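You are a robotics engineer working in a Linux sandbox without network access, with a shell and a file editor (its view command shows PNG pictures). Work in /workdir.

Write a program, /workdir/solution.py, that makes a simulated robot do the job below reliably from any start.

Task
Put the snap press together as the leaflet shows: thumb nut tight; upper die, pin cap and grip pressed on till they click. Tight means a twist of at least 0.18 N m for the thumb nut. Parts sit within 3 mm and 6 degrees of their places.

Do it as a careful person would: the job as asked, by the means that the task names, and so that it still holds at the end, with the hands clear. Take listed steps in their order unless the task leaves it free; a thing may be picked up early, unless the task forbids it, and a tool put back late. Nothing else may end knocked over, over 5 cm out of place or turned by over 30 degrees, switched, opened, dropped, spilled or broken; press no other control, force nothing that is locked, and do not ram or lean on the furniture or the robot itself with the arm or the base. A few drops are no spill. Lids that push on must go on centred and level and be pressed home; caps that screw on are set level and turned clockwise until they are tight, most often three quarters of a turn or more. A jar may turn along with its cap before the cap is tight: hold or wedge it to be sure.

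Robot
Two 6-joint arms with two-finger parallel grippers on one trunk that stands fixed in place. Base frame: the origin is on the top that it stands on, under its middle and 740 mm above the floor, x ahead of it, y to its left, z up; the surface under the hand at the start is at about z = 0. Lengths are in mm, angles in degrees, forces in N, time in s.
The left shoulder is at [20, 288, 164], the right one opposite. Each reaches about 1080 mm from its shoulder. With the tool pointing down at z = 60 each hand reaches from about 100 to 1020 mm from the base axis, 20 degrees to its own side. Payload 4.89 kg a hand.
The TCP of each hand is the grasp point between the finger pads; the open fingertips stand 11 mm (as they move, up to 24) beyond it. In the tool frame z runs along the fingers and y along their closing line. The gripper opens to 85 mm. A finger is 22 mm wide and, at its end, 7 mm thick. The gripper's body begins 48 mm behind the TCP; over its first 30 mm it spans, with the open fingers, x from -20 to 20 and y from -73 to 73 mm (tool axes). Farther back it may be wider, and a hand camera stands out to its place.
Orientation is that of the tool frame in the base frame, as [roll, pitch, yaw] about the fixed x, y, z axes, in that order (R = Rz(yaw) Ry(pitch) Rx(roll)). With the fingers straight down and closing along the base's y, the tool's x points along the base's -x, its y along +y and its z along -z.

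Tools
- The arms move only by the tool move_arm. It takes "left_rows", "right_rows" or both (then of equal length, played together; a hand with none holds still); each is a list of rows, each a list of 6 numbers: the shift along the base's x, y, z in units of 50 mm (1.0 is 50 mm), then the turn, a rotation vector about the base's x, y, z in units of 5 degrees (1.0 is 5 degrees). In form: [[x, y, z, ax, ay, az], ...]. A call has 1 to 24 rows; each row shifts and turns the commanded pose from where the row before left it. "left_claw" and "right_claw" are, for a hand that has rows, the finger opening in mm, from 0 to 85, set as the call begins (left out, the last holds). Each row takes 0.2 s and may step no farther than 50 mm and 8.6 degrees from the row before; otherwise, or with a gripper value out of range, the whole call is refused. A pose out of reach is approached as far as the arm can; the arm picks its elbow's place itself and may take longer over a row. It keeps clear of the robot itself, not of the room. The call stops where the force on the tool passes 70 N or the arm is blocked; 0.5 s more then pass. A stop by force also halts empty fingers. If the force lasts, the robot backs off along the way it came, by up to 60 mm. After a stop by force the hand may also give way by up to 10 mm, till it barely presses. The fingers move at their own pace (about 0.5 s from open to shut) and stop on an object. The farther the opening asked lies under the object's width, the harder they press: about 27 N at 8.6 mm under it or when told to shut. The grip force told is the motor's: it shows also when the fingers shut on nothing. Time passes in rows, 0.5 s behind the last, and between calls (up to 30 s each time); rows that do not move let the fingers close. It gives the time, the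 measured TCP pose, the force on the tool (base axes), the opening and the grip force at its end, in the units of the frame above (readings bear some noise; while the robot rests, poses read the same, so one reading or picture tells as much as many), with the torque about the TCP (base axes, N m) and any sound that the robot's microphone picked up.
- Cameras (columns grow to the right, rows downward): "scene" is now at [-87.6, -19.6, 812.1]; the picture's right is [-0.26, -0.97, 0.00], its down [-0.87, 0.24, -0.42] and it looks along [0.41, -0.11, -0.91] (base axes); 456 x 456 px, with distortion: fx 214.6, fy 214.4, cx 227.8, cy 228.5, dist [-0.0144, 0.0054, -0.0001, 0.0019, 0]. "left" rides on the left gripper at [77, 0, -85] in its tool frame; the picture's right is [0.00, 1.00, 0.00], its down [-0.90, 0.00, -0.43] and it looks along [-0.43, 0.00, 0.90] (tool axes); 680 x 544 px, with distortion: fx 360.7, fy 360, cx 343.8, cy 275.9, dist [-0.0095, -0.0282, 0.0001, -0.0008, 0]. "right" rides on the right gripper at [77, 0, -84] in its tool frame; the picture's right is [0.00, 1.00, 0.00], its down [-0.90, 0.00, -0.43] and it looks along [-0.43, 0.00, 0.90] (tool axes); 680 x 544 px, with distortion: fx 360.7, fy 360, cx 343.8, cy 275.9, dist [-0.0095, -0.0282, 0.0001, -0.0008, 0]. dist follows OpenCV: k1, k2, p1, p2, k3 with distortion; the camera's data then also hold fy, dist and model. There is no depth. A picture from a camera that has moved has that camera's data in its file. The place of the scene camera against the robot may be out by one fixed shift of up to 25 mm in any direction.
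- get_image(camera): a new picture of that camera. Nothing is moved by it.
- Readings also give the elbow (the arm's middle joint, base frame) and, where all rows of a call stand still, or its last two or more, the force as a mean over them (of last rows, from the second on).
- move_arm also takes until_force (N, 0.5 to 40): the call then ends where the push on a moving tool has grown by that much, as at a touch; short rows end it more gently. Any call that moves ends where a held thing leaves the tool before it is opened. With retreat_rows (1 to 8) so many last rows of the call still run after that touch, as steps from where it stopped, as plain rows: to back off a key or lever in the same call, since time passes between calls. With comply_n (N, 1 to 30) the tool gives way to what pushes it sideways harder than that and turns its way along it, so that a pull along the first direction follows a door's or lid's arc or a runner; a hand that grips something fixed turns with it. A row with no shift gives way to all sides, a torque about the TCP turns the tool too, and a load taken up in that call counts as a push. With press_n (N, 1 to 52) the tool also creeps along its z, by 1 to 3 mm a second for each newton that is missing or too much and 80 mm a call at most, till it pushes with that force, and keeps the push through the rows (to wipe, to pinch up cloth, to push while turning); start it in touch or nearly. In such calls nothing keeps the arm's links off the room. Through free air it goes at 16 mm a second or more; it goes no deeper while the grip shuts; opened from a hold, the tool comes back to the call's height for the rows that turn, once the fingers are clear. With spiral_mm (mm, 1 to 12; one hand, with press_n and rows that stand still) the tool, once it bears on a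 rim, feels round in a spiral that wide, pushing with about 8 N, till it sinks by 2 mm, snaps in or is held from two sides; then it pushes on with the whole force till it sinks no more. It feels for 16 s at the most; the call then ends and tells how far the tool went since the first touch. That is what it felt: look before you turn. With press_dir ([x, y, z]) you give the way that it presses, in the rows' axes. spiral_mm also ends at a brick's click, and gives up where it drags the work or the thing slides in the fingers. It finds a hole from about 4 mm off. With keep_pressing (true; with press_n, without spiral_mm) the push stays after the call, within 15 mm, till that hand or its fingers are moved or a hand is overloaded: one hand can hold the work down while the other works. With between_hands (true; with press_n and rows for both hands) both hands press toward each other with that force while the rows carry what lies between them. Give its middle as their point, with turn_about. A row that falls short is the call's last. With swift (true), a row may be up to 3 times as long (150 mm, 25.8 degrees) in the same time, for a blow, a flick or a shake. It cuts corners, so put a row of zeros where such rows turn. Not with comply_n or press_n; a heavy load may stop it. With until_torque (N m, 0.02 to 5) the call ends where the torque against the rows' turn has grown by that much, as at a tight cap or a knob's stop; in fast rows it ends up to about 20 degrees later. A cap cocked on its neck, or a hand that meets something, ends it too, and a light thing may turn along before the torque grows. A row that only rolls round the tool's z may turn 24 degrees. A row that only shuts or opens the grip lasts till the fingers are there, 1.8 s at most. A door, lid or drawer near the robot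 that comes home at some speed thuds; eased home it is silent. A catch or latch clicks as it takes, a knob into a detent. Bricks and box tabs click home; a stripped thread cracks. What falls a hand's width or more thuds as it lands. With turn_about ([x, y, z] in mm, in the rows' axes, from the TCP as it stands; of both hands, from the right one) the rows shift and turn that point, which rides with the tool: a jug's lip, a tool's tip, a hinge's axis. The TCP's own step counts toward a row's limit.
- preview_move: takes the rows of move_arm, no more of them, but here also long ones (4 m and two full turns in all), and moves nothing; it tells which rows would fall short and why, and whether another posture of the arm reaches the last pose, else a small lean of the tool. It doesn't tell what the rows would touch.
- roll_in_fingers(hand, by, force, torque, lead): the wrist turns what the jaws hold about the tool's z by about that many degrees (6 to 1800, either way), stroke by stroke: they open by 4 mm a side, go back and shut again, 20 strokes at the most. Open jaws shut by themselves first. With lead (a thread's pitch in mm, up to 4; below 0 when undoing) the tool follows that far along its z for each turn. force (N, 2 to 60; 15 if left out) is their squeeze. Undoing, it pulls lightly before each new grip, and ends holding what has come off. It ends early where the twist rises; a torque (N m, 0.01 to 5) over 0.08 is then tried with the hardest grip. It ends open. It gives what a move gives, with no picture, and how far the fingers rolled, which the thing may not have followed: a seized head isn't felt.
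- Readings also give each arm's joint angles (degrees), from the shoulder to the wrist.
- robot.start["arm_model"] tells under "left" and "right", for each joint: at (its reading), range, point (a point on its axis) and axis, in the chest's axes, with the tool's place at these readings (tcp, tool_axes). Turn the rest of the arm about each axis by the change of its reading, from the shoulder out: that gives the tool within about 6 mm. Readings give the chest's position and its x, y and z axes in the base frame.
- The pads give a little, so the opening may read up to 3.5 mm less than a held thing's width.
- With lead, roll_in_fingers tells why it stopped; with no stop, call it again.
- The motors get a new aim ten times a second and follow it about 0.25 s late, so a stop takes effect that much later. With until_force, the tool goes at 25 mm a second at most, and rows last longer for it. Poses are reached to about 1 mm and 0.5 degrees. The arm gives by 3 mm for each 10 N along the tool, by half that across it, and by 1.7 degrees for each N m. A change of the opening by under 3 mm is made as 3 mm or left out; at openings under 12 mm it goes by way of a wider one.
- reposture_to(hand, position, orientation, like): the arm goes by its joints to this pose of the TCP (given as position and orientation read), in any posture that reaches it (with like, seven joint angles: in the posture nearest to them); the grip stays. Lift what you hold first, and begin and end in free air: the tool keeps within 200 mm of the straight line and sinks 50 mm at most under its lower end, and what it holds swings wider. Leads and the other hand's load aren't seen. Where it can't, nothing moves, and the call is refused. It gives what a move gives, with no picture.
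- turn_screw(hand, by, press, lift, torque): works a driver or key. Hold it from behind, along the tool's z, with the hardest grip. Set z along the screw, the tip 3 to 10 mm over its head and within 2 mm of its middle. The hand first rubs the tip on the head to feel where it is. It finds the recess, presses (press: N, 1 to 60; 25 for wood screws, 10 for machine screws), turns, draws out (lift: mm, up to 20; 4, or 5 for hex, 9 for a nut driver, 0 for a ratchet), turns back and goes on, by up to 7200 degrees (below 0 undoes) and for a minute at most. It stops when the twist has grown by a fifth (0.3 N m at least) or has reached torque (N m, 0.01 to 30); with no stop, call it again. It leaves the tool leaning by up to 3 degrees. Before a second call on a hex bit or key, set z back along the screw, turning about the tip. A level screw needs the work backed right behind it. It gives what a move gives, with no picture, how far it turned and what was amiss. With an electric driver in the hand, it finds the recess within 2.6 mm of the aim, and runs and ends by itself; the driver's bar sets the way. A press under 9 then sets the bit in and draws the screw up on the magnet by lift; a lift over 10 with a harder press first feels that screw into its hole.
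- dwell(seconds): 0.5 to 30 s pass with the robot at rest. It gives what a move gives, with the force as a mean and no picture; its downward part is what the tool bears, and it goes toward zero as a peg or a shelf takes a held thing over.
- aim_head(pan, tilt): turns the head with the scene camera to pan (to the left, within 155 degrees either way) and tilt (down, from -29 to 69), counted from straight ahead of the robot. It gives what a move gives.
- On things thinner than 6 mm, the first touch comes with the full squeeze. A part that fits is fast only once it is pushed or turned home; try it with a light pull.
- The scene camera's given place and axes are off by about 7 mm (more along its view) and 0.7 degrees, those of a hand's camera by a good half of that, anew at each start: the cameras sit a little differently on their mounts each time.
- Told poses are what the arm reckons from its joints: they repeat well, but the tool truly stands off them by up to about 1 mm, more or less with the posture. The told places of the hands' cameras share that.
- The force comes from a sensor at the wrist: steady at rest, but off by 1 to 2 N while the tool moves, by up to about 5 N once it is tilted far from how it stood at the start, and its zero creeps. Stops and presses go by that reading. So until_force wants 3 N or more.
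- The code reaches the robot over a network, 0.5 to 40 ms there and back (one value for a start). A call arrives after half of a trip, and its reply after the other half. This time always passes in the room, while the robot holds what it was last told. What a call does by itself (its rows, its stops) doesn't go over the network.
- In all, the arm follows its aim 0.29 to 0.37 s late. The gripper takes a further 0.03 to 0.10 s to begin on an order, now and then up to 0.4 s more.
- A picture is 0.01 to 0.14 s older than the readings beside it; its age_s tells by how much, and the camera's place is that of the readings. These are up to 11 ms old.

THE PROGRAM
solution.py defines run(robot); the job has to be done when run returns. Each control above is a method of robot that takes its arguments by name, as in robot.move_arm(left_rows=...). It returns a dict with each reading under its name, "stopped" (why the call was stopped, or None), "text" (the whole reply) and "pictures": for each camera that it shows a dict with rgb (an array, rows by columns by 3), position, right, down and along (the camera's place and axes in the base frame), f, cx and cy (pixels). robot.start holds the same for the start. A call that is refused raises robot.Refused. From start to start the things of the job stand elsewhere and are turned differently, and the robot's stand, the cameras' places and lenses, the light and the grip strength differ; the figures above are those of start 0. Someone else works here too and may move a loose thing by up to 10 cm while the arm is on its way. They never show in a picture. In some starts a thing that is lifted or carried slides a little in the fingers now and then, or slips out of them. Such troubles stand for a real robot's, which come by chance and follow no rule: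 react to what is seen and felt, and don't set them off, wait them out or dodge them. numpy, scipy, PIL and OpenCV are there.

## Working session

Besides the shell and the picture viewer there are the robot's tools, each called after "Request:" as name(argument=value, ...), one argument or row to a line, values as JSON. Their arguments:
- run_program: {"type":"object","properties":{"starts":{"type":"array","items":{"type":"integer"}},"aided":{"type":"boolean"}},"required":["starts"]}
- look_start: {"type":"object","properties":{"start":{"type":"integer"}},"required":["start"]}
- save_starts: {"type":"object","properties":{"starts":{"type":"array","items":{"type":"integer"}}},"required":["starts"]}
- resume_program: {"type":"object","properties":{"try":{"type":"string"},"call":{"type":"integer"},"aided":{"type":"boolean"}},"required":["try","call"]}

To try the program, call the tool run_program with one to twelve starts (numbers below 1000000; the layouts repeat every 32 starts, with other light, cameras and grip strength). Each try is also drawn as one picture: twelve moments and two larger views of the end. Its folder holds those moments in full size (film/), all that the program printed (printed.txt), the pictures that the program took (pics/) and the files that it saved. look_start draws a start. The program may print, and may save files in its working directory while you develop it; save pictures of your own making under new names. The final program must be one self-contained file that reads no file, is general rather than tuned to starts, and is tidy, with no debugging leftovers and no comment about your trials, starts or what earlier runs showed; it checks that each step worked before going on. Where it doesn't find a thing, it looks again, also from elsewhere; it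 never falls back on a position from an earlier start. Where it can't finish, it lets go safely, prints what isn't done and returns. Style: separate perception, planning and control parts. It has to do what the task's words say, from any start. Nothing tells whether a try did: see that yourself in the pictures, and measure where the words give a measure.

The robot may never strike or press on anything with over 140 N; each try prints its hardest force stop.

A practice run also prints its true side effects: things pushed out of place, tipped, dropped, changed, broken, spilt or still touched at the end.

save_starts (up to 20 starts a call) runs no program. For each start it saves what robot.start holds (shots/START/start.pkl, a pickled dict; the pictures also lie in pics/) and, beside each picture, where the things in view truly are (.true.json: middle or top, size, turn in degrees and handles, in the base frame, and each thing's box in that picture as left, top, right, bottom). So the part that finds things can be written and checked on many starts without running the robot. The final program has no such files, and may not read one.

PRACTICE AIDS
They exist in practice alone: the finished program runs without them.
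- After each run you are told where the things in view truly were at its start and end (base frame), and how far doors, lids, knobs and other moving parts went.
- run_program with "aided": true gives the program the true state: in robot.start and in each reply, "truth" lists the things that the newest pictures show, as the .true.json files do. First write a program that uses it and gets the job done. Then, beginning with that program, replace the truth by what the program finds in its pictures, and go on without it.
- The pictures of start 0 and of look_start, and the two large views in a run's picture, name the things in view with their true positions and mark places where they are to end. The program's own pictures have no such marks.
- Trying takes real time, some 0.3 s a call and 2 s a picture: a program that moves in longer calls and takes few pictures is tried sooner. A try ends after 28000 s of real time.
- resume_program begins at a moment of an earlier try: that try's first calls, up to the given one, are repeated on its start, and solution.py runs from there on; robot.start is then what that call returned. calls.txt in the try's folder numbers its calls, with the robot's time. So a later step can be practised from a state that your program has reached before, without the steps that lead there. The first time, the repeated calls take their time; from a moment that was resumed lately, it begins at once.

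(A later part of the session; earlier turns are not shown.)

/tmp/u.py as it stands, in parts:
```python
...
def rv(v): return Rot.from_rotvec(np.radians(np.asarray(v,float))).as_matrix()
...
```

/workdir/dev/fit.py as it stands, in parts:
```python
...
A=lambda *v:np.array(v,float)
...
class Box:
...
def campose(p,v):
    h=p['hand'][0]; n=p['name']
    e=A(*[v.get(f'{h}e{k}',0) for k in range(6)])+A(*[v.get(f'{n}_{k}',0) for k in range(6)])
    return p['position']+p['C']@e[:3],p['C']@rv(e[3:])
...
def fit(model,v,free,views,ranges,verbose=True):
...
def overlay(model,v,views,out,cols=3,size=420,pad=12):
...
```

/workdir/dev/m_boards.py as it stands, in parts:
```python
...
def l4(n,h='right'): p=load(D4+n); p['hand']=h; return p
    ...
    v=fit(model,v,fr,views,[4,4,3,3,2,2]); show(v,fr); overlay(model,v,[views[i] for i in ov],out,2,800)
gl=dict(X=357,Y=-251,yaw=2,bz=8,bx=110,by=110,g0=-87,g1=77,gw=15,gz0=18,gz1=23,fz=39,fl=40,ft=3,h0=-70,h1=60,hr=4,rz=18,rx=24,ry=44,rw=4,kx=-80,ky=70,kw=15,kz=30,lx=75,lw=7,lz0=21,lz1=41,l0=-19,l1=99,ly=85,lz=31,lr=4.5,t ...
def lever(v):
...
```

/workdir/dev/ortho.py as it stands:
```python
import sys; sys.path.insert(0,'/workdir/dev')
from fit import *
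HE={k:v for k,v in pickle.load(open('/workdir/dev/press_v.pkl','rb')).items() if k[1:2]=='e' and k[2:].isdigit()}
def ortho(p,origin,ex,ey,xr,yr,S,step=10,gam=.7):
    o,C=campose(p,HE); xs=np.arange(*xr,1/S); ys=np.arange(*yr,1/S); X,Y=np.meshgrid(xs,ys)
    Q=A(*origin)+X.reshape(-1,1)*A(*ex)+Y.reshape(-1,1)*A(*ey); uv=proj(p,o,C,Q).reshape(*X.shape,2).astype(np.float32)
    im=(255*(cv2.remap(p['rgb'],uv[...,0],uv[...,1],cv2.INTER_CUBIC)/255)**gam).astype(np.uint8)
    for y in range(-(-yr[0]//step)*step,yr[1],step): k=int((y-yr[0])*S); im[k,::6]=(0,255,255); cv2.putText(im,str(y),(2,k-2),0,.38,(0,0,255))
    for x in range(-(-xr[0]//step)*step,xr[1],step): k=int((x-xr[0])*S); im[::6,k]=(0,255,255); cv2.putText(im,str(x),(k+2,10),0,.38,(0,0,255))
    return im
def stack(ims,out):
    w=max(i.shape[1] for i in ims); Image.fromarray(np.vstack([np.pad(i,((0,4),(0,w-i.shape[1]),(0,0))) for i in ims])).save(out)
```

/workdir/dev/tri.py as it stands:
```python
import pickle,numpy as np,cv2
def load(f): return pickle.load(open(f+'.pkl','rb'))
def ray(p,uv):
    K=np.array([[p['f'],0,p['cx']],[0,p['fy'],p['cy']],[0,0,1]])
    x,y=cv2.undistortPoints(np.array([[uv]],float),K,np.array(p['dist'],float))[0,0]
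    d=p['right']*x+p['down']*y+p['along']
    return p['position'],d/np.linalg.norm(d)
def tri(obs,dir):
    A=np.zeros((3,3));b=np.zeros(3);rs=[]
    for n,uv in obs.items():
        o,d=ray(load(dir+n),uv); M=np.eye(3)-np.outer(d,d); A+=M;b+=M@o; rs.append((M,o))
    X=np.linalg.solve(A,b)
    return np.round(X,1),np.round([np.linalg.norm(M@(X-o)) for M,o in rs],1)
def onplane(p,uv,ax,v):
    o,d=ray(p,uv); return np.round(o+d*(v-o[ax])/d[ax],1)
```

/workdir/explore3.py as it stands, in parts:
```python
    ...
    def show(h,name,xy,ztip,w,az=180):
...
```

View /tmp/a.png

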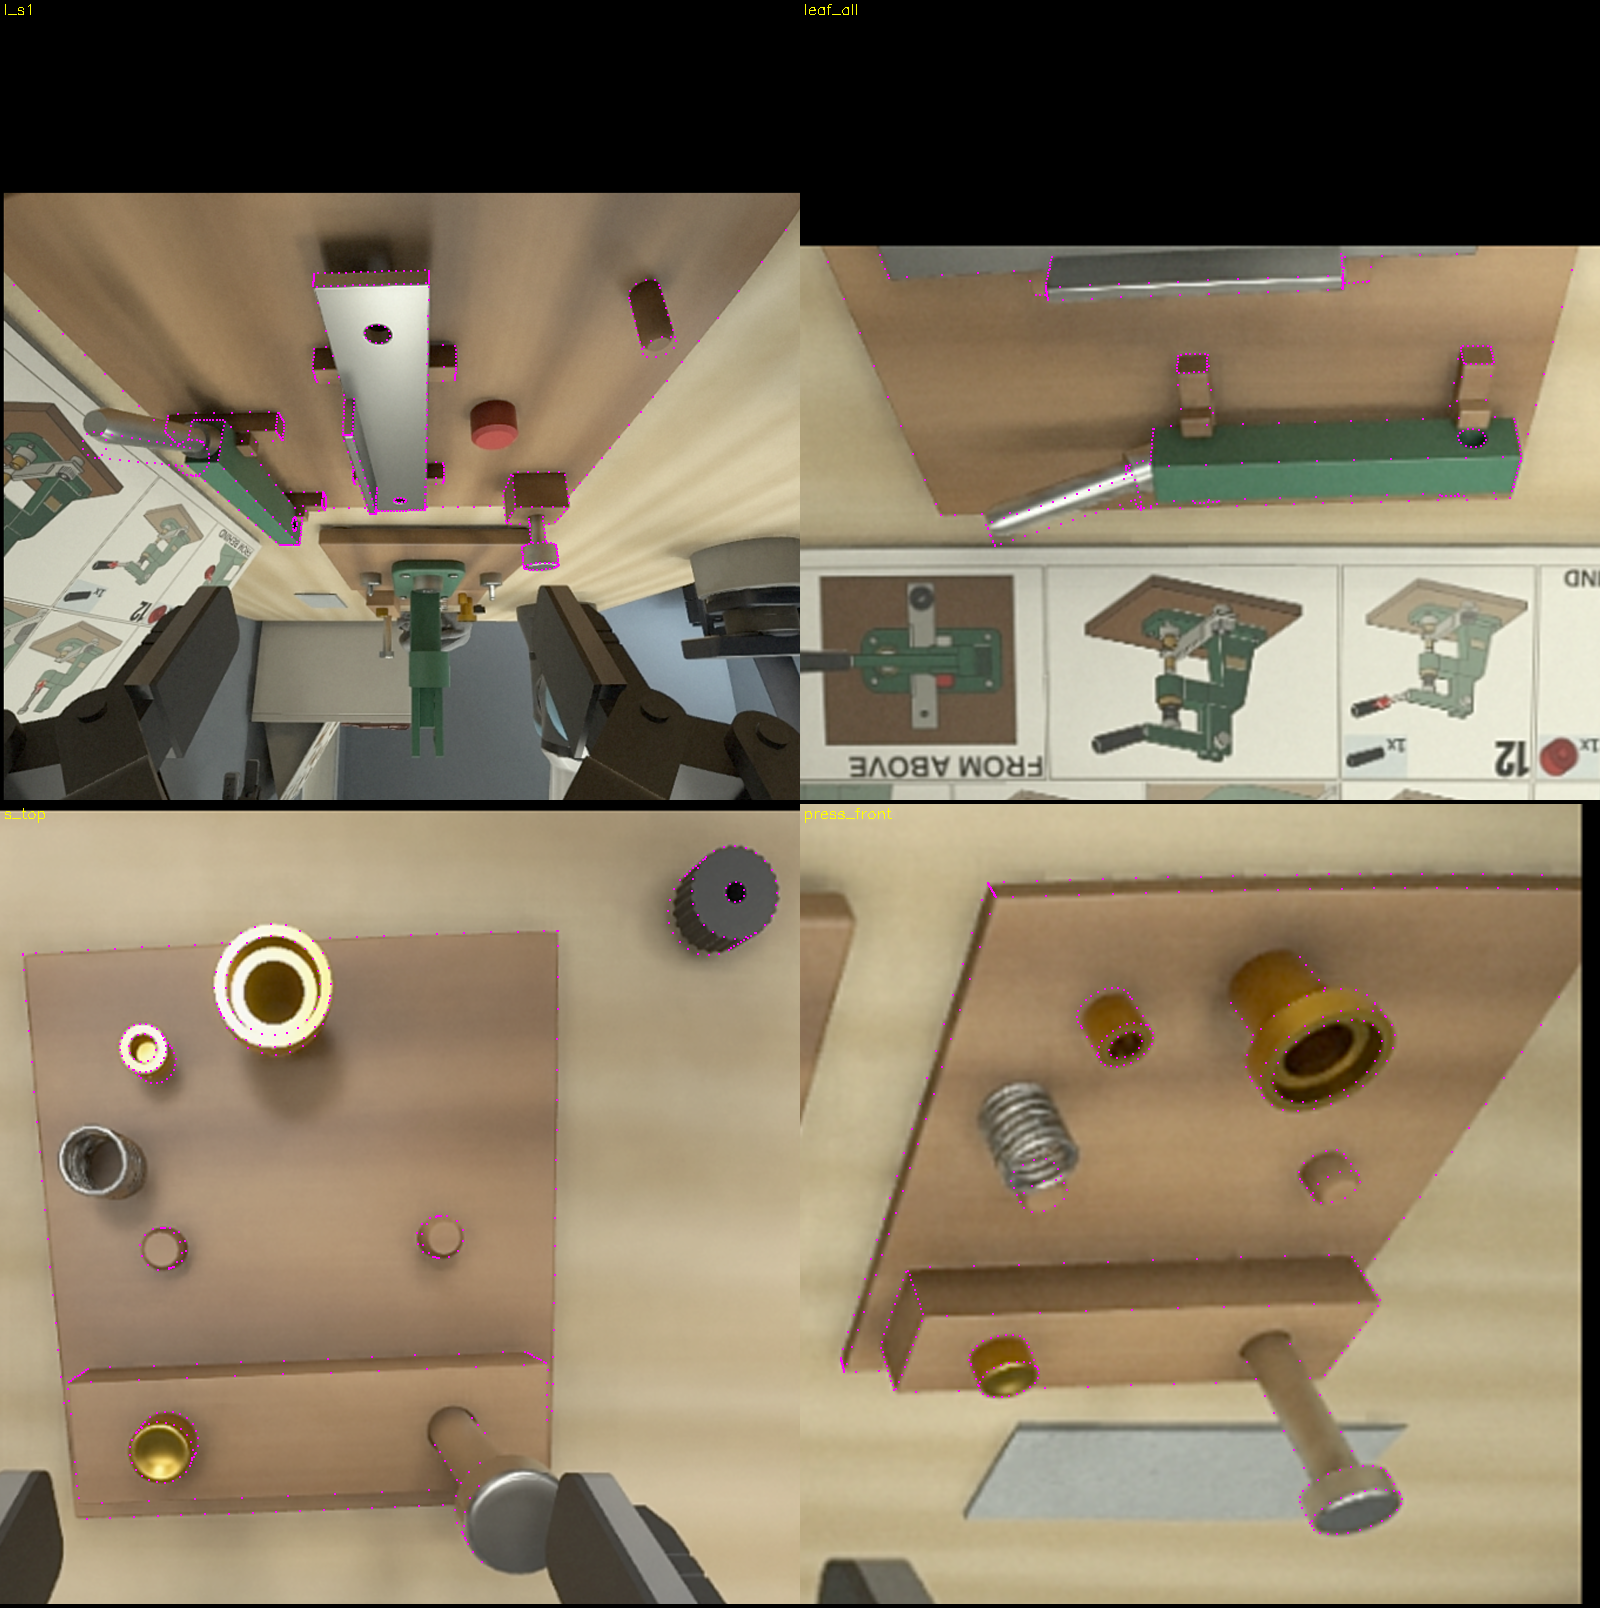

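```bash
cd /workdir; sed -i 's/lz0=21,lz1=41,l0=-19,l1=99,ly=85,lz=31,lr=4.5,ta=25,tz=37,tl=56,tr=5,cr=7,cl=8/lz0=18,lz1=38,l0=-20,l1=100,ly=85,lz=28,lr=4.5,ta=25,tz=30,tl=58,tr=5,cr=7,cl=8/; s/X=357,Y=-251,yaw=2,/X=358.6,Y=-250.6,yaw=2.2,/; s/\[1,10\]/[0,1,2,10]/' dev/m_boards.py; python3 dev/m_boards.py | head -3; cat > /tmp/t.py <<'E'
import sys; sys.path.insert(0,'/workdir/dev')
from m_boards import *
from tri import tri
import tri as T
def cal(n,uv,d=D,h='right'):
    p=load(d+n); p.setdefault('hand',h); o,C=campose(p,HE); return dict(p,position=o,right=C[:,0],down=C[:,1],along=C[:,2])
R=rv([0,0,2.18]); O=A(358.67,-250.59,0); ex,ey,ez=R.T
ims=[]
for p in [l4('leaf_all'),l4('press_front'),load(D+'l_s1'),l4('leaf_21')]:
    ims.append(ortho(p,O+75*ex,ey,-ez,(-90,0),(-70,-10),8))
stack([np.hstack(ims[:2]),np.hstack([ims[3],ortho(load(D+'l_top'),O+A(0,0,12),ey,ex,(-200,-110),(-90,0),8)[:480]])],'/tmp/b.png')
E
python3 /tmp/t.py
```

```text
n 8353 med 0.574 inl 0.57
n 8395 med 0.254 inl 0.79
X=358.68 Y=-250.67 yaw=2.20 bz=7.98 bx=109.68 by=109.56 g0=-87.15 g1=77.02 gw=14.87 gz0=18.16 gz1=22.48 fz=37.95 fl=39.65 ft=3.41 h0=-70.04 h1=59.94 hr=3.62 rz=17.40 rx=24.76 ry=44.96 rw=3.81 kx=-80.03 ky=70.15 kw=14.88 kz=29.57 lx=75.20 lw=6.91 lz0=18.06 lz1=37.54 l0=-19.95 l1=99.86 ly=85.03 lz=27.96 lr=4.57 ta=24.93 tz=28.26 tl=57.16 tr=4.93 cr=6.82 cl=8.93 sy0=-5.14 sy1=85.09 sx=24.80 sz=17.29 sw=4.75 pgx=-80.19 pgy=-70.29 pgr=4.31 pgz=29.36 pz0=48.62 pz1=60.05 px=317.76 py=-399.80 pyaw=23.64 pr0=12.20 pr1=10.31 pl=73.34 pz=12.10
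```

View /tmp/b.png

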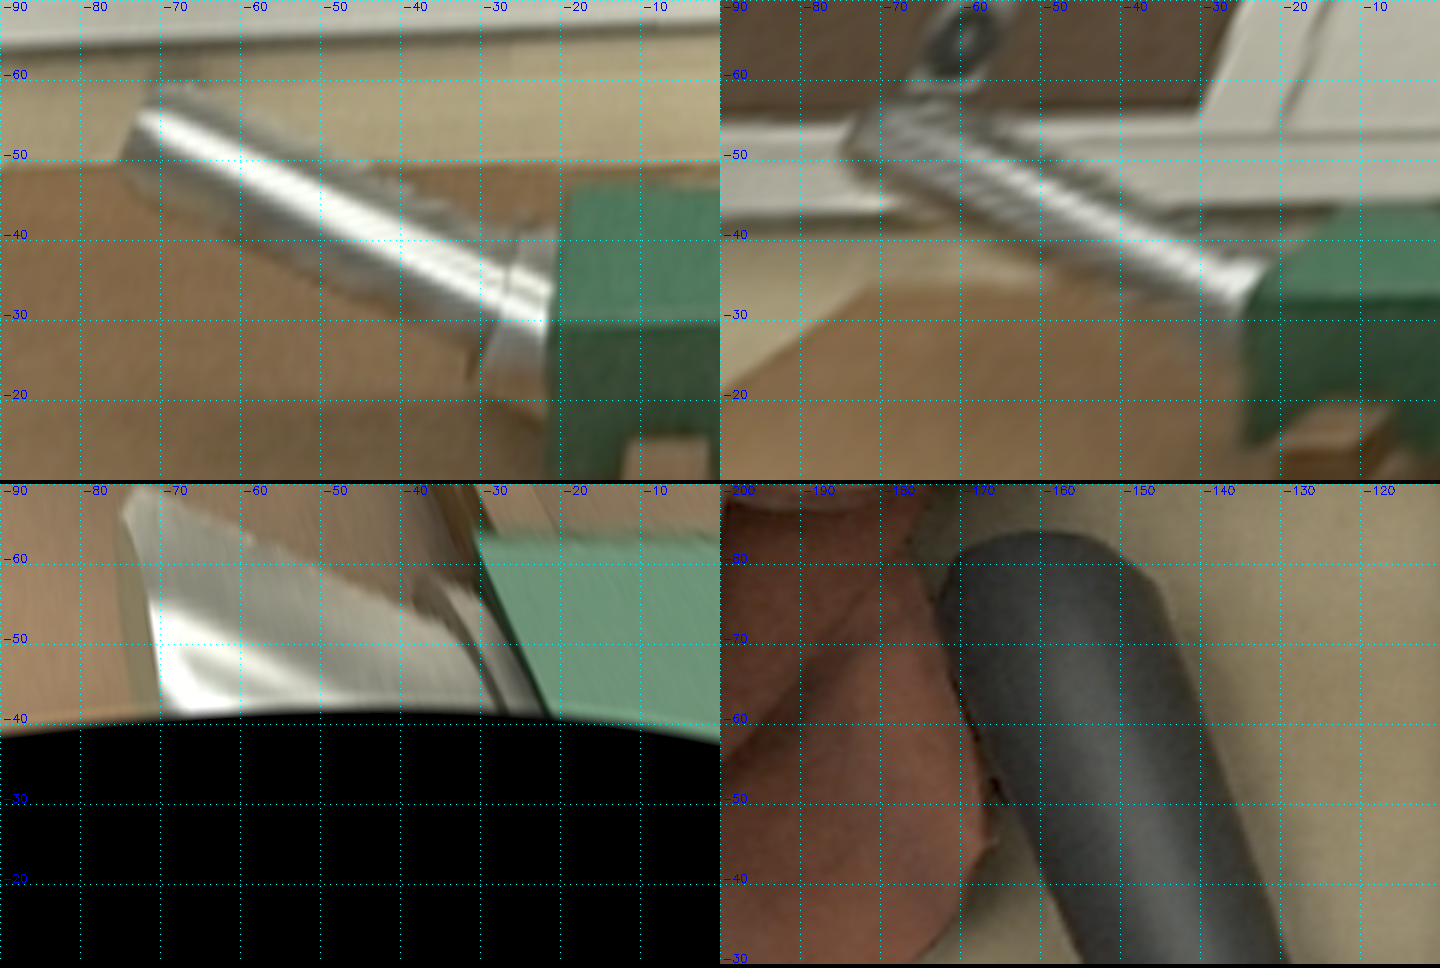

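```bash
cd /workdir
cat > dev/m_fing.py <<'E'
import sys; sys.path.insert(0,'/workdir/dev')
from ortho import *
D='/workdir/runs/005_start5/'
for names in (['p_top0','l_top','p_head'],['s_top','q_1']):
    views=[load(D+n) for n in names]
    for p in views:
        P,R=p['tcp']; p['position']=(p['position']-P)@R; p['C']=R.T@p['C']; p['mask'][:]=0
    print(views[0]['position'].round(2), HE and campose(views[0],HE)[0].round(2))
    g=dict(tip=10.,x0=-11,x1=11,wl=42.6,wr=42.6,t=6.5,L=37.5)
    def model(v):
        g=type('G',(),v)
        return [(np.eye(3),A(0,0,0),[Box((g.x0,g.wl,g.tip-g.L),(g.x1,g.wl+g.t,g.tip),n=12),Box((g.x0,-g.wr-g.t,g.tip-g.L),(g.x1,-g.wr,g.tip),n=12),Box((-9,48,-60),(9,56,6),edges=False),Box((-9,-56,-60),(9,-48,6),edges=False)])]
    v=fit(model,dict(HE,**g),{k:2 for k in g},views,[8,6,5,4,3,2,2]); show(v,g)
    overlay(model,v,views[:1],f'/tmp/{names[0]}.png',1,1400)
stack([np.array(Image.open(f'/tmp/{n}.png'))[450:950] for n in('p_top0','s_top')],'/tmp/a.png')
E
python3 dev/m_fing.py
```

```text
[ 75.82   0.42 -85.28] [ 74.34   6.43 -87.35]
n 585 med 0.338 inl 0.49
tip=9.57 x0=-11.47 x1=10.31 wl=42.90 wr=41.90 t=6.59 L=37.11
[ 76.31   0.62 -83.93] [ 77.58  -0.88 -80.82]
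n 386 med 0.249 inl 0.49
tip=10.01 x0=-10.73 x1=10.80 wl=43.07 wr=42.79 t=6.60 L=37.25
```

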